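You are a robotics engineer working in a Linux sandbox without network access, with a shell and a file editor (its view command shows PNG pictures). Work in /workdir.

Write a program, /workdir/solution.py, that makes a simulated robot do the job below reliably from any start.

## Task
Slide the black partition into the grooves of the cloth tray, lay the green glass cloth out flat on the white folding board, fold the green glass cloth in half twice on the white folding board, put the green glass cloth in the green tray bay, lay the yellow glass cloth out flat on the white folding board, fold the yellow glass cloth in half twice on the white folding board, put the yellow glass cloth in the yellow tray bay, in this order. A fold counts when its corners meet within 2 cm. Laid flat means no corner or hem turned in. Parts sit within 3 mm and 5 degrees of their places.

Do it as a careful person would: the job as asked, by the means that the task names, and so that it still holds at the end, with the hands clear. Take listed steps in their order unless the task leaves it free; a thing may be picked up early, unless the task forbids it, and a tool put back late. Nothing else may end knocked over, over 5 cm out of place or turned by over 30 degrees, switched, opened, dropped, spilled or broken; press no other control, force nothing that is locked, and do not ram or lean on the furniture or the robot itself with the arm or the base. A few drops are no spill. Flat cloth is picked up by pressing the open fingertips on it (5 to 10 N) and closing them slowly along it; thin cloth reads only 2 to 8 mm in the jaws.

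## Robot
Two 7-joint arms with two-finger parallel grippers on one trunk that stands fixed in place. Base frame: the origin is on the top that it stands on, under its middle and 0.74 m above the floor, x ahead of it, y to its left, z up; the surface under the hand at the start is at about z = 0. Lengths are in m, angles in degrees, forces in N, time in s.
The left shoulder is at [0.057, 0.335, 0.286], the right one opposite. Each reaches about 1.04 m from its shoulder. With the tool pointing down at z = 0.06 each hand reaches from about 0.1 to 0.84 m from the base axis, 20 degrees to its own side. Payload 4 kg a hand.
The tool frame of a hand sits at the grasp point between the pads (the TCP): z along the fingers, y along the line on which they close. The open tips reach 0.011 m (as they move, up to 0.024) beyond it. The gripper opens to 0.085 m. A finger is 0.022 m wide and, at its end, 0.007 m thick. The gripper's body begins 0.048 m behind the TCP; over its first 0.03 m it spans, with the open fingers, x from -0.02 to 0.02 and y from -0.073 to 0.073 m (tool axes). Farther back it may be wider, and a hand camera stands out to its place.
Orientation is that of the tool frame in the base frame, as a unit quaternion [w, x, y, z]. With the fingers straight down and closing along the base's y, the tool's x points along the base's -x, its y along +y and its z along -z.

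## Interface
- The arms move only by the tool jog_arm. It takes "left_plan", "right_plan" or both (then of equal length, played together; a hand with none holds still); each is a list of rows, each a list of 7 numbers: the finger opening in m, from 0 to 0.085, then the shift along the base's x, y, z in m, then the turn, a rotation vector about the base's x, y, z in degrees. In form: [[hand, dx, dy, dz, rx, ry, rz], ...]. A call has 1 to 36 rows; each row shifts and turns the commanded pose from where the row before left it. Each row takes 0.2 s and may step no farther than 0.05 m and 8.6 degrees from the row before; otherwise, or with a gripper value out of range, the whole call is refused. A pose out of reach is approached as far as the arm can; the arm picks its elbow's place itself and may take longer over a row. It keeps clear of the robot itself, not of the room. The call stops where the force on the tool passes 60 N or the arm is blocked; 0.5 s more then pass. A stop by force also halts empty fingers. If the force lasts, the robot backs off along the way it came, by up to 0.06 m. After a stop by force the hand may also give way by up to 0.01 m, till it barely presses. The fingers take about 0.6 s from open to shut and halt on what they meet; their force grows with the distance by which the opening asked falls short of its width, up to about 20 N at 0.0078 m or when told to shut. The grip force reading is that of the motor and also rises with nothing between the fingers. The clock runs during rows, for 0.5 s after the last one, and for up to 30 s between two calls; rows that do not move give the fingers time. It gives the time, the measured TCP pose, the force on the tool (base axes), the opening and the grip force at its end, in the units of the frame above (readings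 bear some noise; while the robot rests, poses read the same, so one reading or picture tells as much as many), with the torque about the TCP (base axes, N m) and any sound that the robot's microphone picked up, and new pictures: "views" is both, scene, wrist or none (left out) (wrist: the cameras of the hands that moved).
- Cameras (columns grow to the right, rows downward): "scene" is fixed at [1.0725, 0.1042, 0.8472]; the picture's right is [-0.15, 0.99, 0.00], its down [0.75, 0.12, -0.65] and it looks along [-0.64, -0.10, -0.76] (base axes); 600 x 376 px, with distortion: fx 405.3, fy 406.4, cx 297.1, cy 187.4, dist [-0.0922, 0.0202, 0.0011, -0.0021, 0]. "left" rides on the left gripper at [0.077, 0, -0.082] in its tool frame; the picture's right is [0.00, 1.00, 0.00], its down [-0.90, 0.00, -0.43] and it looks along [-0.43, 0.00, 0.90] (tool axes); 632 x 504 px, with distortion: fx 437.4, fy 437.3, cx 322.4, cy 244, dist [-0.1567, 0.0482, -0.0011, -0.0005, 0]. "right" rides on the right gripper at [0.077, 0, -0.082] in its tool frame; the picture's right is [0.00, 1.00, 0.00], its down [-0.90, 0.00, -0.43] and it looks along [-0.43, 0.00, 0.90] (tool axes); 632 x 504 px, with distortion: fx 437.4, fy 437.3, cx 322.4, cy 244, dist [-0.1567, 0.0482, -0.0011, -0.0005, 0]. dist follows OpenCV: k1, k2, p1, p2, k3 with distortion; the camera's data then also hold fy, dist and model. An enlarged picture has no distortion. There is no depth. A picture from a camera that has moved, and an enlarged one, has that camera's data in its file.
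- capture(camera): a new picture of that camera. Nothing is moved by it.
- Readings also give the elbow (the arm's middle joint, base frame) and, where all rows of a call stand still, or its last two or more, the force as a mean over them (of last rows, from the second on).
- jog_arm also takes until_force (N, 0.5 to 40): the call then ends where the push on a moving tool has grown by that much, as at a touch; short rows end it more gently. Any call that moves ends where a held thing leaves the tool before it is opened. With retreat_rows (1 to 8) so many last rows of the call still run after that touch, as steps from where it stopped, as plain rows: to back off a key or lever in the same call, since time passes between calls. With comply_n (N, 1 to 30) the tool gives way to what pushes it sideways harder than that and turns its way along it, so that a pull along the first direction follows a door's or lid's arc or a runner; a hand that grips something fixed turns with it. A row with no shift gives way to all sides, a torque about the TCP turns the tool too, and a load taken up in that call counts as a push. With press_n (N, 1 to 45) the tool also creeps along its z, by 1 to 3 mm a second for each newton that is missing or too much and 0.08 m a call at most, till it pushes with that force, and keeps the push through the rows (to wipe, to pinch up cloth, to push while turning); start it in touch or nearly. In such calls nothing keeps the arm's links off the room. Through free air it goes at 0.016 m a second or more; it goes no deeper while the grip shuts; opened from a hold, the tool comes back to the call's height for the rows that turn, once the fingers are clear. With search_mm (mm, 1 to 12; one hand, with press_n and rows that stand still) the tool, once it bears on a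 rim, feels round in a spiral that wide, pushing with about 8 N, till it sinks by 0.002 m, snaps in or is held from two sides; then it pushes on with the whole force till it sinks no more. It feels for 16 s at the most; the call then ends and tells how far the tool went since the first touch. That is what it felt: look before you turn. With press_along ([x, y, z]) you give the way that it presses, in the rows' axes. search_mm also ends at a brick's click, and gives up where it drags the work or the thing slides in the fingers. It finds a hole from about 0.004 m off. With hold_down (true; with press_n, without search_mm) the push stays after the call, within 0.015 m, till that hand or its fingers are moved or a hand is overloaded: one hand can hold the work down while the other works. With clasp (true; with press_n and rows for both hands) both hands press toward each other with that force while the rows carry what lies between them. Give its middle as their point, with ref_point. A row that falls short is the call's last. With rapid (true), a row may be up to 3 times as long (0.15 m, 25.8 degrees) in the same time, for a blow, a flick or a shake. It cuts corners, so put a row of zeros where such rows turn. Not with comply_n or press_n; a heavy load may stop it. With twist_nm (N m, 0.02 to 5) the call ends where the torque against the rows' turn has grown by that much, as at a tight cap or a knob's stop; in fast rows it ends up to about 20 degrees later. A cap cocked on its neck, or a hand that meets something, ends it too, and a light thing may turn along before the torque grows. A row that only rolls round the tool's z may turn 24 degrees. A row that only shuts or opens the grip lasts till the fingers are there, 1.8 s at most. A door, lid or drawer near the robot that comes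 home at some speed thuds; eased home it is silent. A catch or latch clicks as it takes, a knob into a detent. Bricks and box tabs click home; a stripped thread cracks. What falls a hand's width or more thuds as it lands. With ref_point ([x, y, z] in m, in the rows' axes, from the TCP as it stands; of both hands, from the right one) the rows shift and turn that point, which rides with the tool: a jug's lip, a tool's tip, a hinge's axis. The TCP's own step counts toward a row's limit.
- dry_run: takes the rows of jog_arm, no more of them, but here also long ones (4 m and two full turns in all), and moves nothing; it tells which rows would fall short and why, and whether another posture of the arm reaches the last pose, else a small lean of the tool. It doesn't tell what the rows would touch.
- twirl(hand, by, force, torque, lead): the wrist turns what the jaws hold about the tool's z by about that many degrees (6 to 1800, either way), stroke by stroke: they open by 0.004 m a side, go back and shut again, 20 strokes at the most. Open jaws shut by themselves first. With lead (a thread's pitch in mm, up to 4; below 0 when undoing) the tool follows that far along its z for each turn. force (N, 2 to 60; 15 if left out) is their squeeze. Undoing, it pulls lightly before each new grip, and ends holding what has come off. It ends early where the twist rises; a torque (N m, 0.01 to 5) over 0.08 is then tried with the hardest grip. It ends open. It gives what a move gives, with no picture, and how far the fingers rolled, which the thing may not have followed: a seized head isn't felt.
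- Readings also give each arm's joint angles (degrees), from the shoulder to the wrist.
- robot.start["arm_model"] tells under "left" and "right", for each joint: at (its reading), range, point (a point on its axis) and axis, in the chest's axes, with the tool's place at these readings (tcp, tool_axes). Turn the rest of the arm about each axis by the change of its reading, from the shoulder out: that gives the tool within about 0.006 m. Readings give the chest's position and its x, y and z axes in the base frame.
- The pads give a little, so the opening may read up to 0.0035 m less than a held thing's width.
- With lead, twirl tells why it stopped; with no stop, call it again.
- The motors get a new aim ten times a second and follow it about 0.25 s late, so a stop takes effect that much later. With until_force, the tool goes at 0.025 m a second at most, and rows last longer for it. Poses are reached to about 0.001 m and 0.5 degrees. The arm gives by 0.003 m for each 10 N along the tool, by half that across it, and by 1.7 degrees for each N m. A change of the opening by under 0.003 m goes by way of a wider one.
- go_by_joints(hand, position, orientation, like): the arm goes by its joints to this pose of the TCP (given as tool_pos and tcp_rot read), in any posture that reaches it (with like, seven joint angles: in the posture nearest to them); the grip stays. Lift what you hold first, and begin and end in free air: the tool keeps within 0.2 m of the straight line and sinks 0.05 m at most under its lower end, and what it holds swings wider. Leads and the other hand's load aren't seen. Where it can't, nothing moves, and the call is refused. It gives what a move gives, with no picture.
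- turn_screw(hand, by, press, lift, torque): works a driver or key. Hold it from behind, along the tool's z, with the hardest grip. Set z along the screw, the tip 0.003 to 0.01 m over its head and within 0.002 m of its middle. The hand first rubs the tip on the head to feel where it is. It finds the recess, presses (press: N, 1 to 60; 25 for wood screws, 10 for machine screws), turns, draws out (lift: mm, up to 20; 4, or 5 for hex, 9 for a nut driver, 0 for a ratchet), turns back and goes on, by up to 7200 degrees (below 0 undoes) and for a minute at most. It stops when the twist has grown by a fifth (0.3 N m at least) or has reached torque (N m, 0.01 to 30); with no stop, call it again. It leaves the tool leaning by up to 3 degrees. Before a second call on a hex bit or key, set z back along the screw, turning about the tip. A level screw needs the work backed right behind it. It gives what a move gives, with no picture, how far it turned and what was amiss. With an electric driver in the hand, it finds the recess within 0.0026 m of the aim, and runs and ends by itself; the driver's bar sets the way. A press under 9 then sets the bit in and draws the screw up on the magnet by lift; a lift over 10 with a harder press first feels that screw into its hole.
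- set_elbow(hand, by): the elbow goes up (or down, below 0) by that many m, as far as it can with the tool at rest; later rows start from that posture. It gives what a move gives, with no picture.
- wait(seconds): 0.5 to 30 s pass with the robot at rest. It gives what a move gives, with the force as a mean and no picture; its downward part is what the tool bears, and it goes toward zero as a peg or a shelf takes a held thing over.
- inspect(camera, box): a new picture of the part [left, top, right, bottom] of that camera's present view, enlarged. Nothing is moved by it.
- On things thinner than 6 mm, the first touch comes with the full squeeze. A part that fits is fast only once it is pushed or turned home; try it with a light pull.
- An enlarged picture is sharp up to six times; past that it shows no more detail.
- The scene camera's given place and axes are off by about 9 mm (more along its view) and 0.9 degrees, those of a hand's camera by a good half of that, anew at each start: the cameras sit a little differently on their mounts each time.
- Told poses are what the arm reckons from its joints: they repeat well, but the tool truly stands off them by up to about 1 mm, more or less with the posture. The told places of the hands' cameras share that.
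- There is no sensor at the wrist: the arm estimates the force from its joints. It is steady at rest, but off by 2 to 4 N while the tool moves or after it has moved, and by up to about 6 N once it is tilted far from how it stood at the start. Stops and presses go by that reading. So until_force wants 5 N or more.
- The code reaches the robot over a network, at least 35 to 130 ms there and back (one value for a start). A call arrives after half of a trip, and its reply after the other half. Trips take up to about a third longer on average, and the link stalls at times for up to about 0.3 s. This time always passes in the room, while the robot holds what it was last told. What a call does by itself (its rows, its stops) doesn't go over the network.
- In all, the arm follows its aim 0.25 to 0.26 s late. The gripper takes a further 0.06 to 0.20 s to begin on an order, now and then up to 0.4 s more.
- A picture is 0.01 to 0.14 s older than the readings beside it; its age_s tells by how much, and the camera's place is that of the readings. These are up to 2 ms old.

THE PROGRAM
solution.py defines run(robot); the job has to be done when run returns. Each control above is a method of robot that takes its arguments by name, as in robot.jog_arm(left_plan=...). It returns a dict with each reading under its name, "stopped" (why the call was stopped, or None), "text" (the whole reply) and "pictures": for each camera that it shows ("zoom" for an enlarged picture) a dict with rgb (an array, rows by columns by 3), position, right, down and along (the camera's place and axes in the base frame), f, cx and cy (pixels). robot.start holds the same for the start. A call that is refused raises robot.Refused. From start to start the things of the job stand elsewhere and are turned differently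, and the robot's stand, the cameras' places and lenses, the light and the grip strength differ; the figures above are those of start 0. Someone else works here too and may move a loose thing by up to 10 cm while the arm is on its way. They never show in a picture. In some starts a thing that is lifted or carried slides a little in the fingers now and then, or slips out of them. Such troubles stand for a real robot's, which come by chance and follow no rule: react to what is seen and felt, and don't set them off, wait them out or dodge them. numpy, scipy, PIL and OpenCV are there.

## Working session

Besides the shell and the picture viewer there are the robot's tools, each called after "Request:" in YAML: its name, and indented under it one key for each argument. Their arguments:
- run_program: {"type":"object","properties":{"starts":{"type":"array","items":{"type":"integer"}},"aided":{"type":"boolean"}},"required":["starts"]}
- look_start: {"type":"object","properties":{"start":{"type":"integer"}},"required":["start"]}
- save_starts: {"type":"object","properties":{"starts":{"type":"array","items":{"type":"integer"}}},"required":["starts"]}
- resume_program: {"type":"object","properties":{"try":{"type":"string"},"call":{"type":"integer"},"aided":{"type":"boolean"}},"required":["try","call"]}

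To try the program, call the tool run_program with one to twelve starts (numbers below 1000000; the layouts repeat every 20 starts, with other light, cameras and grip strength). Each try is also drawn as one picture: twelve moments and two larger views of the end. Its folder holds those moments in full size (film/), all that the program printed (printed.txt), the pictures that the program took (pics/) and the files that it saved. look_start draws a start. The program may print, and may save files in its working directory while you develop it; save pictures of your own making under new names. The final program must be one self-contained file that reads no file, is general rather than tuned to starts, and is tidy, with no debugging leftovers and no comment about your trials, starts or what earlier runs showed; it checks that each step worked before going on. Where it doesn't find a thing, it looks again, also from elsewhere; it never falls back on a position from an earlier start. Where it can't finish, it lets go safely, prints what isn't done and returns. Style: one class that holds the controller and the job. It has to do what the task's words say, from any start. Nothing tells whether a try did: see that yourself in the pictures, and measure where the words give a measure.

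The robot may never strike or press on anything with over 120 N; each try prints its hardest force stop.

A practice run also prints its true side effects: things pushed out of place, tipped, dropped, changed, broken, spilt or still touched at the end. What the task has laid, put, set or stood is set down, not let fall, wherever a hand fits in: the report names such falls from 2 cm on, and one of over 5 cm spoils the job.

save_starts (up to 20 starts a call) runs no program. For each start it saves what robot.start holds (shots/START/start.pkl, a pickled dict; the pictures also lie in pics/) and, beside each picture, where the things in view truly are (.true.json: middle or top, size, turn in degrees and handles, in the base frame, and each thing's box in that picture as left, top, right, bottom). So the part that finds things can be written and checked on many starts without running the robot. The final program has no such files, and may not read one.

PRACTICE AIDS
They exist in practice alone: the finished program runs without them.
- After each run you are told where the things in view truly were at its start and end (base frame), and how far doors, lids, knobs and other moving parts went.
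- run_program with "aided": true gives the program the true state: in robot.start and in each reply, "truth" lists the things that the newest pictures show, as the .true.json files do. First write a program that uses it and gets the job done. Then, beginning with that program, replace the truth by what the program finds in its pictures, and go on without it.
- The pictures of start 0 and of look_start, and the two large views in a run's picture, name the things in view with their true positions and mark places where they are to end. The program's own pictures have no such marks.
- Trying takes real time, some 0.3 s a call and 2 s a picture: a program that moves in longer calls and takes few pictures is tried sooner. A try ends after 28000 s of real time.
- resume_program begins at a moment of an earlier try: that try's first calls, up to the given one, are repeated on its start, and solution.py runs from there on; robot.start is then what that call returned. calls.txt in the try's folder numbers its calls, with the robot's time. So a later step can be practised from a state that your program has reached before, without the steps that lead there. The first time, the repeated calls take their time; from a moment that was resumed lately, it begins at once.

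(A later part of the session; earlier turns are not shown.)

```bash
cd /workdir/dev; cat p4_clothsee.py p5_clothmove.py
```

```text
    # ---------------------------------------------------------------- seeing a cloth

    def surface(self, xy):
        """Height of the board or the table at this place."""
        return BOARD[2] if np.all(np.abs(self.within(self.board, xy)) < np.array(BOARD[:2]) / 2) else 0.0

    @staticmethod
    def filled(polygon, box, cell, shape):
        """The cells of a map that this polygon covers."""
        return cv2.fillPoly(np.zeros(shape, np.uint8), [np.int32(np.round((np.array(polygon) - [box[0], box[2]])[:, ::-1] / cell))], 1) > 0

    def cloth_map(self, pic, colour, box, z, cell):
        """Maps of where the picture shows this cloth, and of where it could show it; the tray is left out."""
        image, shown = self.top_view(pic, box, z, cell)
        shown &= ~self.filled(self.rectangle(self.tray, TRAY), box, cell, shown.shape)
        return self.coloured(image, colour) & shown, shown

    def outline(self, pic, colour, z=BOARD[2] + 0.0015):
        """The cloth's outline, counterclockwise with a point every millimetre; None where it is not seen."""
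        cell = 0.001
        mask = self.cloth_map(pic, colour, TABLE, z, cell)[0].astype(np.uint8)
        mask = cv2.morphologyEx(mask, cv2.MORPH_OPEN, cv2.getStructuringElement(cv2.MORPH_CROSS, (3, 3)))
        contour = max(cv2.findContours(mask, cv2.RETR_EXTERNAL, cv2.CHAIN_APPROX_NONE)[0], key=cv2.contourArea, default=None)
        if contour is None or cv2.contourArea(contour) * cell ** 2 < 0.003:
            return None
        ring = gaussian_filter1d(contour[:, 0, ::-1] * cell + [TABLE[0], TABLE[2]], 1.0, axis=0, mode="wrap")
        ring = ring if cv2.contourArea(ring.astype(np.float32), True) > 0 else ring[::-1]
        ring = np.vstack([ring, ring[:1]])
        run = np.append(0, np.cumsum(np.linalg.norm(np.diff(ring, axis=0), axis=1)))
        return np.stack([np.interp(np.arange(0, run[-1], 0.001), run, c) for c in ring.T], 1)

    @staticmethod
    def cross(a, b):
        return a[..., 0] * b[..., 1] - a[..., 1] * b[..., 0]

    @classmethod
    def straight_run(cls, points, slack):
        """How many of these points keep near a straight line."""
        for count in range(12, len(points), 3):
            if np.abs(cls.cross(points[:count] - points[0], cls.unit(points[count] - points[0]))).max() > slack + 0.02 * count / 1000:
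                return count - 3
        return len(points)

    @classmethod
    def corners(cls, ring):
        """The outline's corners: tip, the way in, both legs (ways and straight lengths), angle and bluntness."""
        ahead, behind = np.roll(ring, -12, 0) - ring, np.roll(ring, 12, 0) - ring
        angles = np.degrees(np.arctan2(cls.cross(ahead, behind), np.sum(ahead * behind, 1))) % 360
        found = []
        for k in np.flatnonzero((angles < 140) & (angles == minimum_filter1d(angles, 21, mode="wrap"))):
            sides = [ring[(k + sense * np.arange(3, min(320, len(ring) // 2))) % len(ring)] for sense in (1, -1)]
            lengths = np.array([cls.straight_run(side, 0.0015) for side in sides])
            ends = [side[:min(length, 30)] for side, length in zip(sides, lengths)]
            legs = np.array([cls.unit(end[len(end) // 2:].mean(0) - end[:len(end) // 2].mean(0)) for end in ends])
            if cls.cross(*legs) < 0.2:
                continue
            tip = ends[0].mean(0) + legs[0] * cls.cross(ends[1].mean(0) - ends[0].mean(0), legs[1]) / cls.cross(*legs)
            found.append(SimpleNamespace(tip=tip, inward=cls.unit(legs.sum(0)), legs=legs, lengths=(lengths + 3) / 1000, index=k,
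                                         angle=np.degrees(np.arccos(legs[0] @ legs[1])), blunt=np.linalg.norm(ring - tip, axis=1).min()))
        for corner in found:
            corner.merit = (np.exp(-((corner.angle - 88) / 20) ** 2) * np.exp(-(max(corner.blunt - 0.002, 0) / 0.002) ** 2)
                            * np.sqrt(min(corner.lengths.min(), 0.06) / 0.06))
        return sorted(found, key=lambda corner: -corner.merit)

    @classmethod
    def quad(cls, ring):
        """For a four-sided outline: where its sides meet (counterclockwise), and how far the cloth falls short of each place."""
        box = cv2.boxPoints(cv2.minAreaRect(ring.astype(np.float32)))
        tips = []
        for k in np.sort([np.linalg.norm(ring - corner, axis=1).argmin() for corner in box]):
            sides = [ring[(k + sense * np.arange(18, 60)) % len(ring)] for sense in (1, -1)]
            legs = [cls.unit(side[21:].mean(0) - side[:21].mean(0)) for side in sides]
            tips.append(sides[0].mean(0) + legs[0] * cls.cross(sides[1].mean(0) - sides[0].mean(0), legs[1]) / max(cls.cross(*legs), 0.5))
        return np.array(tips), np.array([np.linalg.norm(ring - tip, axis=1).min() for tip in tips])

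    @staticmethod
    def cover(ring):
        """The share of a whole cloth's area that lies within this outline."""
        return cv2.contourArea(ring.astype(np.float32)) / CLOTH ** 2

    def in_view(self, pic, points, margin=0.006):
        """Which of these places the picture shows together with their surroundings."""
        around = np.asarray(points)[:, None] + margin * np.array([[1, 0], [0, 1], [-1, 0], [0, -1]])
        return self.unhidden(pic, self.project(pic, np.concatenate([around, np.full_like(around[..., :1], BOARD[2])], -1))).all(1)

    def relief(self, pic, corner):
        """How unevenly the cloth is lit just inside a corner; a single flat layer is lit evenly."""
        steps = np.arange(0.005, 0.05, 0.002)
        patch = corner.tip + steps[:, None, None] * corner.legs[0] + steps[:, None] * corner.legs[1]
        green = self.sample(pic, patch, BOARD[2] + 0.0015)[..., 1]
        return cv2.GaussianBlur(np.log(green + 5), (0, 0), 1.2).std()

    def sample(self, pic, places, z):
        """The picture's colours at a grid of level places."""
        pixels = self.project(pic, np.concatenate([places, np.full_like(places[..., :1], z)], -1))
        return cv2.remap(pic["rgb"], pixels, None, cv2.INTER_LINEAR).astype(np.float32)

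    def sight(self, pic, colour, centre):
        """What a picture shows of the cloth near this place: its outline, its corners, and whether that is all of it."""
        ring = self.outline(pic, colour, self.surface(centre) + 0.0015)
        if ring is None:
            return None
        corners = [c for c in self.corners(ring) if self.in_view(pic, [c.tip], 0.012)[0]]
        for corner in corners:
            corner.relief = self.relief(pic, corner)
        return SimpleNamespace(colour=colour, ring=ring, centre=(ring.min(0) + ring.max(0)) / 2, cover=self.cover(ring),
                               corners=corners, whole=self.in_view(pic, ring).all())

    def find_cloth(self, colour, laid=None):
        """Looks at the whole cloth with a hand's camera; laid is the place of the board at which it was left, if known."""
        ring, seen = self.outline(self.picture("scene"), colour) if laid is None else self.at(self.board, *laid)[None], None
        for _ in range(4):
            if ring is None:
                ring = self.search(lambda pic: self.outline(pic, colour), colour + " cloth")
            near = (ring.min(0) + ring.max(0)) / 2
            if seen is None and laid is None and np.abs(self.within(self.board, near)).max() < 0.1:
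                near = self.board[:2]
            on_board = self.within(self.board, near)[1] > -BOARD[1] / 2
            hand, height, slant = ("left", 0.5 if laid is None else 0.42, 18) if on_board else ("right", 0.38, 17)
            seen = self.sight(self.view(hand, near, height, SIDE[hand] * 5, slant), colour, near)
            if seen and seen.whole:
                break
            ring = seen.ring if seen else None
        if seen is None:
            raise RuntimeError("the %s cloth was not found" % colour)
        return seen

    def overlook(self, holder, colour):
        """Looks at the cloth that this hand holds on the board: with the scene camera, or else with the other hand's."""
        if self.overseen:
            self.park()
            pic = self.close_up(self.board, (0.42, 0.46))
        else:
            free = OTHER[holder]
            watch = self.pose((0, 0, 0), SIDE[free] * 90, (0, -SIDE[free] * 42))
            watch[:3] = self.at(self.board, 0.04, SIDE[free] * 0.28, 0.38) - self.attitude(watch).apply(CAMERA)
            self.grip[free] = OPEN
            self.travel({free: watch}, rest=2)
            pic = self.picture(free)
        return self.sight(pic, colour, self.board[:2]) or SimpleNamespace(corners=[])

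    def agreement(self, hand, place, seen):
        """The share of the surroundings of this place that the hand's camera shows as they were seen before."""
        box = (place[0] - 0.06, place[0] + 0.06, place[1] - 0.06, place[1] + 0.06)
        mask, shown = self.cloth_map(self.picture(hand), seen.colour, box, self.surface(place) + 0.0015, 0.002)
        expected = self.filled(seen.ring, box, 0.002, mask.shape) & shown
        return (mask & expected).sum() / max((mask | expected).sum(), 1)

    def ridge_corners(self, hand, colour, outward):
        """Where the two corners beside the ridge that this hand holds lie: how far along their hem from it, and how far outward."""
        frame, pic = np.array([*self.tips(hand)[:2], self.heading(outward)]), self.picture(hand)
        grid = np.stack(np.meshgrid(np.arange(0.05, 0.16, 0.001), np.arange(-0.05, 0.06, 0.001), indexing="ij"), -1)
        corners = []
        for side in (1, -1):
            colours = self.sample(pic, self.at(frame, grid[..., 1:], side * grid[..., :1]), BOARD[2] + 0.003)
            cells = grid[cv2.erode(np.uint8(self.coloured(colours, colour)), np.ones((3, 3))) > 0]
            corners.append(cells[cells.sum(1) > cells.sum(1).max() - 0.01].mean(0) if len(cells) else np.full(2, side * CLOTH))
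        return np.array(corners)

    def will_meet(self, hand, colour, outward):
        """Whether the corners beside the held ridge lie alike."""
        return np.linalg.norm(np.subtract(*self.ridge_corners(hand, colour, outward))) < 0.011

    # ---------------------------------------------------------------- handling a cloth

    def spot(self, hand, place, way, stay=True, then=0.0):
        """A place at which a hand closes along this way, with a yaw that leaves room for a turn by so much.

        With stay, the finger to which the way points stays where it lands and the other comes to it."""
        options = self.wrap(self.heading(way) - 90, 180) + 180 * np.arange(-2, 3)
        yaw = min(options, key=lambda option: max(abs(SIDE[hand] * y - 145) for y in (option, option + then)))
        return SimpleNamespace(place=place, yaw=yaw, stay=self.unit(way) * stay)

    def lean_at(self, hand, spot):
        """How far the hand has to lean to reach this spot with both fingertips."""
        return np.hypot(*self.by_tips(hand, np.append(spot.place, 0.005), spot.yaw, way=self.way(spot.yaw))[4:])

    def has_room(self, hand, spot, opening=BITE):
        """Whether the hand reaches this spot and its fingers, so far open, come down clear of the tray and the stand."""
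        span = spot.place + np.linspace(-1, 1, 7)[:, None] * (opening / 2 + 0.015) * self.way(spot.yaw + 90)
        gaps = [(np.abs(self.within(frame, span)) - np.array(size[:2]) / 2).max(1).min()
                for frame, size in ((self.tray, TRAY), (self.stand, STAND)) if frame is not None]
        return self.lean_at(hand, spot) < 28 and min(gaps) > 0.016 and spot.place[0] > 0.17 and SIDE[hand] * spot.place[1] > -0.22

    def splay(self, places):
        """For hands at these places, the leans that keep their wrists and cameras apart; of two close ones the left stays upright."""
        middle = np.mean(list(places.values()), 0)
        half = max(np.linalg.norm(middle - place) for place in places.values())
        return {h: self.unit(middle - place) * np.clip(320 * (0.1 - half), 0, 18) * (1 - SIDE[h] * (half < 0.06)) for h, place in places.items()}

    def touching(self, spots):
        """The poses in which the fingertips nearly touch at these spots."""
        leans = self.splay({h: spot.place for h, spot in spots.items()})
        for h, lean in leans.items():
            across = self.way(spots[h].yaw)
            if abs(self.unit(lean) @ across) > 0.35:                 # leaning across the jaws keeps both tips level
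                leans[h] = across * np.clip(lean @ lean / (lean @ across), -18, 18)
        if len(spots) == 2 and spots["left"].place[1] - spots["right"].place[1] < 0.1:
            near = min(spots, key=lambda h: spots[h].place[0])
            way = self.way(spots[near].yaw)
            leans[near] = max(np.linalg.norm(leans[near]), 12) * way * np.sign(way @ (spots[near].place - self.shoulder[near][:2]))
        return {h: self.by_tips(h, np.append(spot.place, self.surface(spot.place) + 0.004), spot.yaw, leans[h], self.way(spot.yaw))
                for h, spot in spots.items()}

    def land(self, spots, opening, seen):
        """Brings the fingertips down to their spots, unless the cloth turns out not to lie as it was seen."""
        self.grip.update({h: opening for h in spots})
        down = self.touching(spots)
        return (self.travel({h: pose + [0, 0, 0.055, 0, 0, 0] for h, pose in down.items()}, height=0.1, rest=2)
                and all(self.agreement(h, spot.place, seen) > 0.5 for h, spot in spots.items())
                and (self.move({h: [pose] for h, pose in down.items()}, step=0.025) or not self.now["stopped"]))

    def press(self, drifts, rows, force=6.0, opening=None, turn=0.0):
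        """Presses the fingertips down; then, over so many rows, each hand drifts and turns so far and the jaws go to this opening.

        Closing jaws start slowly, which gives flat cloth the time to buckle."""
        plans = {}
        for h, drift in drifts.items():
            change = 0.0 if opening is None else opening - self.grip[h]
            gone = np.linspace(0, 1, rows + 1) ** (1.35 if change < 0 else 1)
            plans[h] = [[self.grip[h]] + [0] * 6] * 4 + [[self.grip[h] + change * share, *np.multiply(drift, step), 0, 0, 0, turn * step]
                                                         for share, step in zip(gone[1:], np.diff(gone))]
            self.grip[h], self.pressed[h] = max(self.grip[h] + change, 0.0), force
        self.jog(plans, press_n=force)

    def pinch(self, spots, seen, firm=False):
        """Pinches cloth up: gathers it to a ridge while pressing, eases off, and shuts on the ridge.

        After a miss it presses more firmly, and then it takes a wider bite as well."""
        extra = 0.014 * (self.misses % 3 == 2)
        opening, (gathered, force) = BITE + extra, (0.006, 9.0) if firm or self.misses else (0.016, 7.5)
        spots = {h: SimpleNamespace(place=spot.place + extra / 2 * spot.stay, yaw=spot.yaw, stay=spot.stay) for h, spot in spots.items()}
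        if not (all(self.has_room(h, spot) for h, spot in spots.items()) and self.land(spots, opening, seen)):
            return False
        self.press({h: spot.stay * (opening - gathered) / 2 for h, spot in spots.items()}, 5, force, gathered)
        self.lift(spots, 0.0016)
        self.set_grip(spots, 0.0, 1)
        for h, spot in spots.items():
            self.load[h] = SimpleNamespace(cloth=True, opening=opening, stay=spot.stay @ self.way(spot.yaw + 90))
        self.lift(spots, 0.02, step=0.01)
        caught = all(self.now[h + "_opening"] > 0.00155 for h in spots)
        self.misses = 0 if caught else self.misses + 1
        return caught

    def inward(self, hand):
        """The way from a pinching hand to the finger that stayed; nothing if both moved."""
        return self.load[hand].stay * self.way(self.where(hand)[3] + 90)

    def put_down(self, hands=HANDS):
        """Sets pinched cloth down and opens the fingers while they press, which draws the ridge flat again.

        The fingers come down slanting inward, so that the loose tip is wiped outward and not under."""
        hands = [h for h in hands if self.load[h]]
        if not hands:
            return
        if max(self.tips(h)[2] for h in hands) > 0.07:
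            if not any(self.holds(h) for h in hands):
                return self.let_go(hands, 0.03)
            self.carry([self.together(hands, self.at(self.board, -0.05, 0), 0.035)], step=0.025)
        inward = {h: self.inward(h) for h in hands}
        spots = {h: SimpleNamespace(place=self.tips(h)[:2] + 0.02 * inward[h], yaw=self.where(h)[3]) for h in hands}
        self.move({h: [pose] for h, pose in self.touching(spots).items()}, step=0.012)
        opening = max(self.load[h].opening for h in hands) + 0.004
        self.press({h: -inward[h] * (opening / 2 + 0.023) for h in hands}, 4, opening=opening)
        self.load.update({h: None for h in hands})
        self.lift(hands, 0.06)

    def together(self, hands, middle, z, turn=0.0, tilt=(0.0, 0.0), wider=0.0):
        """Poses that take the hands as one: the middle of their fingertips to this place, turned about it and tilted."""
        centre = np.mean([self.tips(h)[:2] for h in hands], 0)
        arms = {h: self.tips(h)[:2] - centre for h in hands}
        places = {h: middle + self.way(self.heading(arm) + turn) * (np.linalg.norm(arm) + wider / 2) for h, arm in arms.items()}
        tilting, poses = Rotation.from_rotvec([tilt[1], -tilt[0], 0], degrees=True), {}
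        for h, lean in self.splay(places).items():
            pose = self.pose((0, 0, 0), self.where(h)[3] + turn, lean)
            pose = self.as_pose(pose[:3], tilting * self.attitude(pose), pose[3])
            poses[h] = self.by_tips(h, np.append(places[h], z), pose[3], pose[4:])
        return poses

    def carry(self, stations, **options):
        """Takes the hands through these stations; tells whether nothing stopped them and they still hold the cloth."""
        self.move({h: [station[h] for station in stations] for h in stations[0]}, **options)
        return all(self.holds(h) for h in stations[0]) and ("until_force" in options or not self.now["stopped"])

    def hang(self, hands, place, z, turn=0.0):
        """Lifts the cloth off and brings it over this place."""
        start = np.mean([self.tips(h)[:2] for h in hands], 0)
        return self.carry([self.together(hands, start + (place - start) * gone, z * high, turn * gone)
                           for gone, high in ((0.1, 0.5), (0.3, 0.9), (0.65, 1), (1, 1))], step=0.035, rest=1)

    def drape(self, hands, end, z, tilt=0.0):
        """Trails the hanging cloth down until the fingertips are at this place and height."""
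        start = np.mean([self.tips(h) for h in hands], 0)
        back = self.unit(start[:2] - end)
        return self.carry([self.together(hands, start[:2] + (end - start[:2]) * gone, z + (start[2] - z) * high, 0, back * tilt * gone)
                           for gone, high in ((0.27, 0.8), (0.55, 0.54), (0.82, 0.23), (1, 0))], step=0.025)

    def draw_over_edge(self, hands, length, end, z, tilt=0.0):
        """Lets the end of the hanging cloth down past the table's far edge and draws the cloth back over it.

        The edge wipes the trailing corners straight. The fingertips end at this (x, y) of the board."""
        start = self.within(self.board, np.mean([self.tips(h) for h in hands], 0))
        beyond = self.edge + 0.025 + 0.12 * length
        path = [(beyond, length + 0.03), (beyond, 0.6 * length), (self.edge - 0.25 * length, 0.4 * length),
                (self.edge - 0.7 * length, max(0.22 * length, z)), (end[0], z)]
        return self.carry([self.together(hands, self.at(self.board, x, np.interp(x, (end[0], beyond), (end[1], start[1]))), height,
                                         tilt=tilt * self.way(self.board[2])) for x, height in path], step=0.028)
```

```bash
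cd /workdir/dev; cat p6_flat.py
```

```text
    # ---------------------------------------------------------------- laying a cloth flat

    def corner_spot(self, hand, corner, then=0.0):
        """A pinch along a corner's diagonal, or a little askew where the hand then reaches better."""
        outer = corner.tip + 0.018 * corner.inward
        ways = {skew: self.way(self.heading(corner.inward) + skew) for skew in (0, 10, -10, 20, -20)}
        spots = {skew: self.spot(hand, outer + BITE / 2 * way, way, then=then) for skew, way in ways.items()}
        return spots[min(spots, key=lambda skew: max(self.lean_at(hand, spots[skew]), 12) + 0.5 * abs(skew))]

    def hem_spot(self, hand, seen, corner, leg, along, inset=0.012, **options):
        """A pinch along one of a corner's hems, so far from its tip."""
        ends = seen.ring[(corner.index + (1, -1)[leg] * (int(1000 * along) + np.array([-20, 20]))) % len(seen.ring)]
        way = self.unit(ends[1] - ends[0])
        return self.spot(hand, ends.mean(0) + inset * self.way(self.heading(way) + (90, -90)[leg]), way, **options)

    @staticmethod
    def lies_free(corner):
        """Whether a corner is a square one with long, straight hems, as a single layer has them."""
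        return corner.merit > 0.4 and corner.lengths.min() > 0.08

    def grasp_spot(self, hand, seen, corner):
        """A corner that lies free is taken along its diagonal, any other by its longer hem."""
        then = self.wrap(self.board[2] - self.heading(corner.inward))
        if self.lies_free(corner) or corner.lengths.max() < 0.045:
            return self.corner_spot(hand, corner, then)
        return self.hem_spot(hand, seen, corner, int(corner.lengths.argmax()), 0.043, then=then)

    def trail(self, hand):
        """Hangs the cloth from one hand and draws it out across the board, toward the robot."""
        side, yaw = SIDE[hand], self.where(hand)[3]
        goals = yaw + self.wrap(self.board[2] - self.heading(self.inward(hand))) + 360 * np.arange(-1, 2)
        goal = side * np.clip(min(side * goals, key=lambda y: abs(y - 180)), 60, 270)
        return (self.hang([hand], self.at(self.board, 0.12, -0.045 - side * 0.03), 0.36, goal - yaw)
                and self.draw_over_edge([hand], 0.33, (-0.145, -0.03 + side * 0.07), 0.032))

    def hang_across(self, x, y, z, span=0.0):
        """Hangs the cloth from both hands, side by side and at least this far apart, over this place of the board."""
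        apart, top = (self.tips("left") - self.tips("right"))[:2], self.at(self.board, x, y)
        held = self.hang(HANDS, top, z, self.wrap(self.board[2] + 90 - self.heading(apart)))
        if held and span > np.linalg.norm(apart) + 0.002:
            held = self.carry([self.together(HANDS, top, z, wider=min(span - np.linalg.norm(apart), 0.06))], step=0.005, until_force=6)
        return held

    def lay_by_corners(self, sense):
        """Lays the cloth, held at two neighbouring corners, on the middle of the board; sense is the way it is drawn along x."""
        if sense < 0 and self.hang_across(0.1, 0, 0.26, 0.18):
            self.draw_over_edge(HANDS, 0.23, (-0.078, 0), 0.032)
        if sense > 0 and self.hang_across(-0.2, 0, 0.26, 0.18):
            self.drape(HANDS, self.at(self.board, 0.09, 0), 0.032)
        self.put_down()

    def hem_odds(self, seen, a, b):
        """How likely it is that these corners of the outline are the two ends of one of the cloth's hems."""
        hem = b.tip - a.tip
        if not (0.215 < np.linalg.norm(hem) < 0.3 and min(a.legs[0] @ self.unit(hem), -b.legs[1] @ self.unit(hem)) > 0.88):
            return 0.0
        along = (b.index - a.index) % len(seen.ring) / 1000
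        return 1 / (1 + np.exp(47 * abs(along - CLOTH) + 13 * (a.relief + b.relief) - 0.8 * np.log(a.merit * b.merit) - 4.3))

    def lay_by_pair(self, seen, skip):
        """Takes the two best neighbouring corners and lays the cloth out by them; tells whether there were any."""
        options = []
        for a, b in itertools.permutations([c for c in seen.corners if c.merit > 0.1], 2):
            odds = self.hem_odds(seen, a, b)
            for sense, ends in ((-1, (a, b)), (1, (b, a))):
                turn = self.wrap(self.board[2] + sense * 90 - self.heading(b.tip - a.tip))
                if odds > np.interp(seen.cover, (0.42, 0.56, 0.75), (1, 0.3, 0.02)) and abs(turn) < 110:
                    spots = {h: self.corner_spot(h, c, turn) for h, c in zip(HANDS, ends)}
                    if all(self.has_room(h, spot) for h, spot in spots.items()):
                        options.append((odds - abs(turn) / 900 - 0.1 * (sense > 0), sense, spots))
        if not options:
            return False
        options.sort(key=lambda option: -option[0])
        _, sense, spots = options[skip % min(len(options), 3)]
        if self.pinch(spots, seen):
            self.lay_by_corners(sense)
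        self.put_down()
        return True

    def can_join(self, holder, spot):
        """Whether the other hand can pinch at this spot without the arms crossing."""
        ahead, aside = self.within((*self.tips(holder)[:2], self.board[2]), spot.place)
        return self.has_room(OTHER[holder], spot) and SIDE[holder] * aside < 0.3 * abs(ahead)

    def lay_with_neighbour(self, holder, seen, single):
        """Lays the cloth out by the held corner and by a free one whose hem runs to it; tells whether there was one.

        Unless that corner is known to be a single layer, it is taken by this hem, clear of what may lie on it."""
        free = OTHER[holder]
        for corner in seen.corners:
            back = self.tips(holder)[:2] - corner.tip
            leg = int(np.argmax(corner.legs @ back))
            likely = corner.merit > 0.2 if single else corner.merit > 0.55 and corner.lengths.min() > 0.055
            if likely and 0.16 < np.linalg.norm(back) < 0.265 and corner.legs[leg] @ self.unit(back) > 0.88:
                then = self.wrap(self.board[2] + SIDE[holder] * 90 - self.heading(back))
                spot = self.corner_spot(free, corner, then) if single else self.hem_spot(free, seen, corner, leg, 0.043, then=then)
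                if self.can_join(holder, spot):
                    if self.pinch({free: spot}, seen):
                        self.lay_by_corners(-1)
                    return True
        return False

    def open_out(self, holder, seen, tail, least):
        """Takes a hem near the trailing corner as well and doubles the cloth askew, which lays a neighbour of the held corner bare.

        Tells whether a hem of at least this length lay free for that."""
        free, side, back = OTHER[holder], SIDE[holder], self.tips(holder)[:2] - tail.tip
        for leg in np.argsort(-side * tail.legs @ self.way(self.board[2] + 90)):
            spot = self.hem_spot(free, seen, tail, leg, np.clip(tail.lengths[leg] - 0.035, 0.07, 0.1), stay=False, then=-side * 90)
            if (np.linalg.norm(back) > 0.265 and tail.merit > 0.3 and tail.lengths[leg] > least
                    and tail.legs[leg] @ self.unit(back) < 0.89 and self.can_join(holder, spot)):
                if (self.pinch({free: spot}, seen) and self.hang_across(-0.15, side * 0.015, 0.26)
                        and self.drape(HANDS, self.at(self.board, 0.125, side * 0.015), 0.032)):
                    self.put_down([free])
                    self.lay_with_neighbour(holder, self.overlook(holder, seen.colour), True)
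                return True
        return False

    def first_grasp(self, seen, skip):
        """A hand and a spot at which to take the cloth up: by a corner, or else by its edge."""
        hands = HANDS if self.within(self.board, seen.centre)[1] > 0.03 else HANDS[::-1]
        options = [[(h, self.grasp_spot(h, seen, corner)) for h in hands] for corner in seen.corners]
        for point in sorted(seen.ring[::40], key=lambda p: np.linalg.norm(p - self.board[:2])):
            inward = self.unit(seen.centre - point)
            options.append([(h, self.spot(h, point + 0.044 * inward, inward)) for h in hands])
        options = [fit[0] for fit in ([grasp for grasp in option if self.has_room(*grasp)] for option in options) if fit]
        if not options:
            raise RuntimeError("the %s cloth lies out of reach" % seen.colour)
        return options[skip % len(options)]

    def unfurl(self, seen, skip):
        """Trails the cloth by one corner after another until the other hand finds a hem by which to open it out."""
        hand, spot = self.first_grasp(seen, skip)
        for least in (0.1, 0.085, 0.05):
            if not (self.pinch({hand: spot}, seen) and self.trail(hand)):
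                break
            held, seen = self.tips(hand)[:2], self.overlook(hand, seen.colour)
            if not seen.corners:
                break
            tail = max(seen.corners, key=lambda c: (c.merit + 0.05) * np.exp(np.linalg.norm(c.tip - held) / 0.03))
            if self.lay_with_neighbour(hand, seen, False) or self.open_out(hand, seen, tail, least):
                break
            self.put_down()
            if self.has_room(OTHER[hand], self.grasp_spot(OTHER[hand], seen, tail)):
                hand = OTHER[hand]
            spot = self.grasp_spot(hand, seen, tail)
        self.put_down()

    def square(self, seen):
        """The quad's corners (far right, far left, near left, near right), how far each is blunted, and the sides."""
        tips, short = self.quad(seen.ring)
        first = int(np.argmax(self.within(self.board, tips) @ [1, -1]))
        tips, short = np.roll(tips, -first, 0), np.roll(short, -first)
        return tips, short, np.linalg.norm(np.roll(tips, -1, 0) - tips, axis=1)

    def sharpness(self, seen):
        """The merits of the four corners of a cloth that lies nearly open; nothing for one that is turned in."""
        tips, short, _ = self.square(seen)
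        return [max([c.merit for c in seen.corners if np.linalg.norm(c.tip - tip) < 0.014 and gap < 0.009], default=0.0)
                for tip, gap in zip(tips, short)]

    def drag(self, seen, sense):
        """Pulls the cloth a little way by its far or its near corners, which draws out wrinkles and sets it straight."""
        tips = self.square(seen)[0]
        x = sense * (0.112 + max(sense * self.within(self.board, tips.mean(0))[0] + 0.018, 0.0))
        spots = {h: SimpleNamespace(place=tips[k] + 0.035 * self.unit(tips.mean(0) - tips[k]), yaw=SIDE[h] * 90)
                 for h, k in zip(HANDS, (1, 0) if sense > 0 else (2, 3))}
        if all(self.has_room(h, spot, 0.0) for h, spot in spots.items()) and self.land(spots, 0.0, seen):
            self.press({h: self.at(self.board, x, SIDE[h] * 0.1135) - spot.place for h, spot in spots.items()}, 8, 5)
            self.lift(HANDS, 0.04)

    def lay_flat(self, colour):
        """Works on the cloth until it lies flat on the board; gives what was seen of it last."""
        drags = unfurled = stuck = 0
        cover = -1.0
        while self.now["clock"] < PATIENCE:
            seen = self.find_cloth(colour)
            tips, short, sides = self.square(seen)
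            local, nearly = self.within(self.board, tips), seen.cover > 0.82 and sides.min() > 0.2
            if nearly:
                sharp, centred = min(self.sharpness(seen)) > 0.2 or (stuck > 0 and short.max() < 0.0075), np.abs(local).max() < 0.17
                slack = max(CLOTH - sides.min(), (1 - seen.cover) * CLOTH)
                if sharp and centred and slack < (0.01 if drags < 2 else 0.015):
                    return seen
                if drags < 2 + sharp and short.max() < 0.011 and sides.min() > 0.235 and (sharp or slack > 0.01 or not drags):
                    far_slack = sides[2] - sides[0]
                    self.drag(seen, np.sign(far_slack) if abs(far_slack) > 0.006 and not drags else -1 if local[:, 0].mean() > 0 else 1)
                    drags += 1
                    continue
            stuck = stuck + 1 if -0.1 < seen.cover - cover < (0.02 if nearly else 0.06) else 0
            drags, cover = 0, seen.cover
            if stuck > (8 if nearly else 3) or not self.lay_by_pair(seen, stuck // 2 if nearly else stuck):
                self.unfurl(seen, unfurled // 2)
                unfurled, cover = unfurled + 1, -1.0
        raise RuntimeError("the %s cloth could not be laid flat" % colour)
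```

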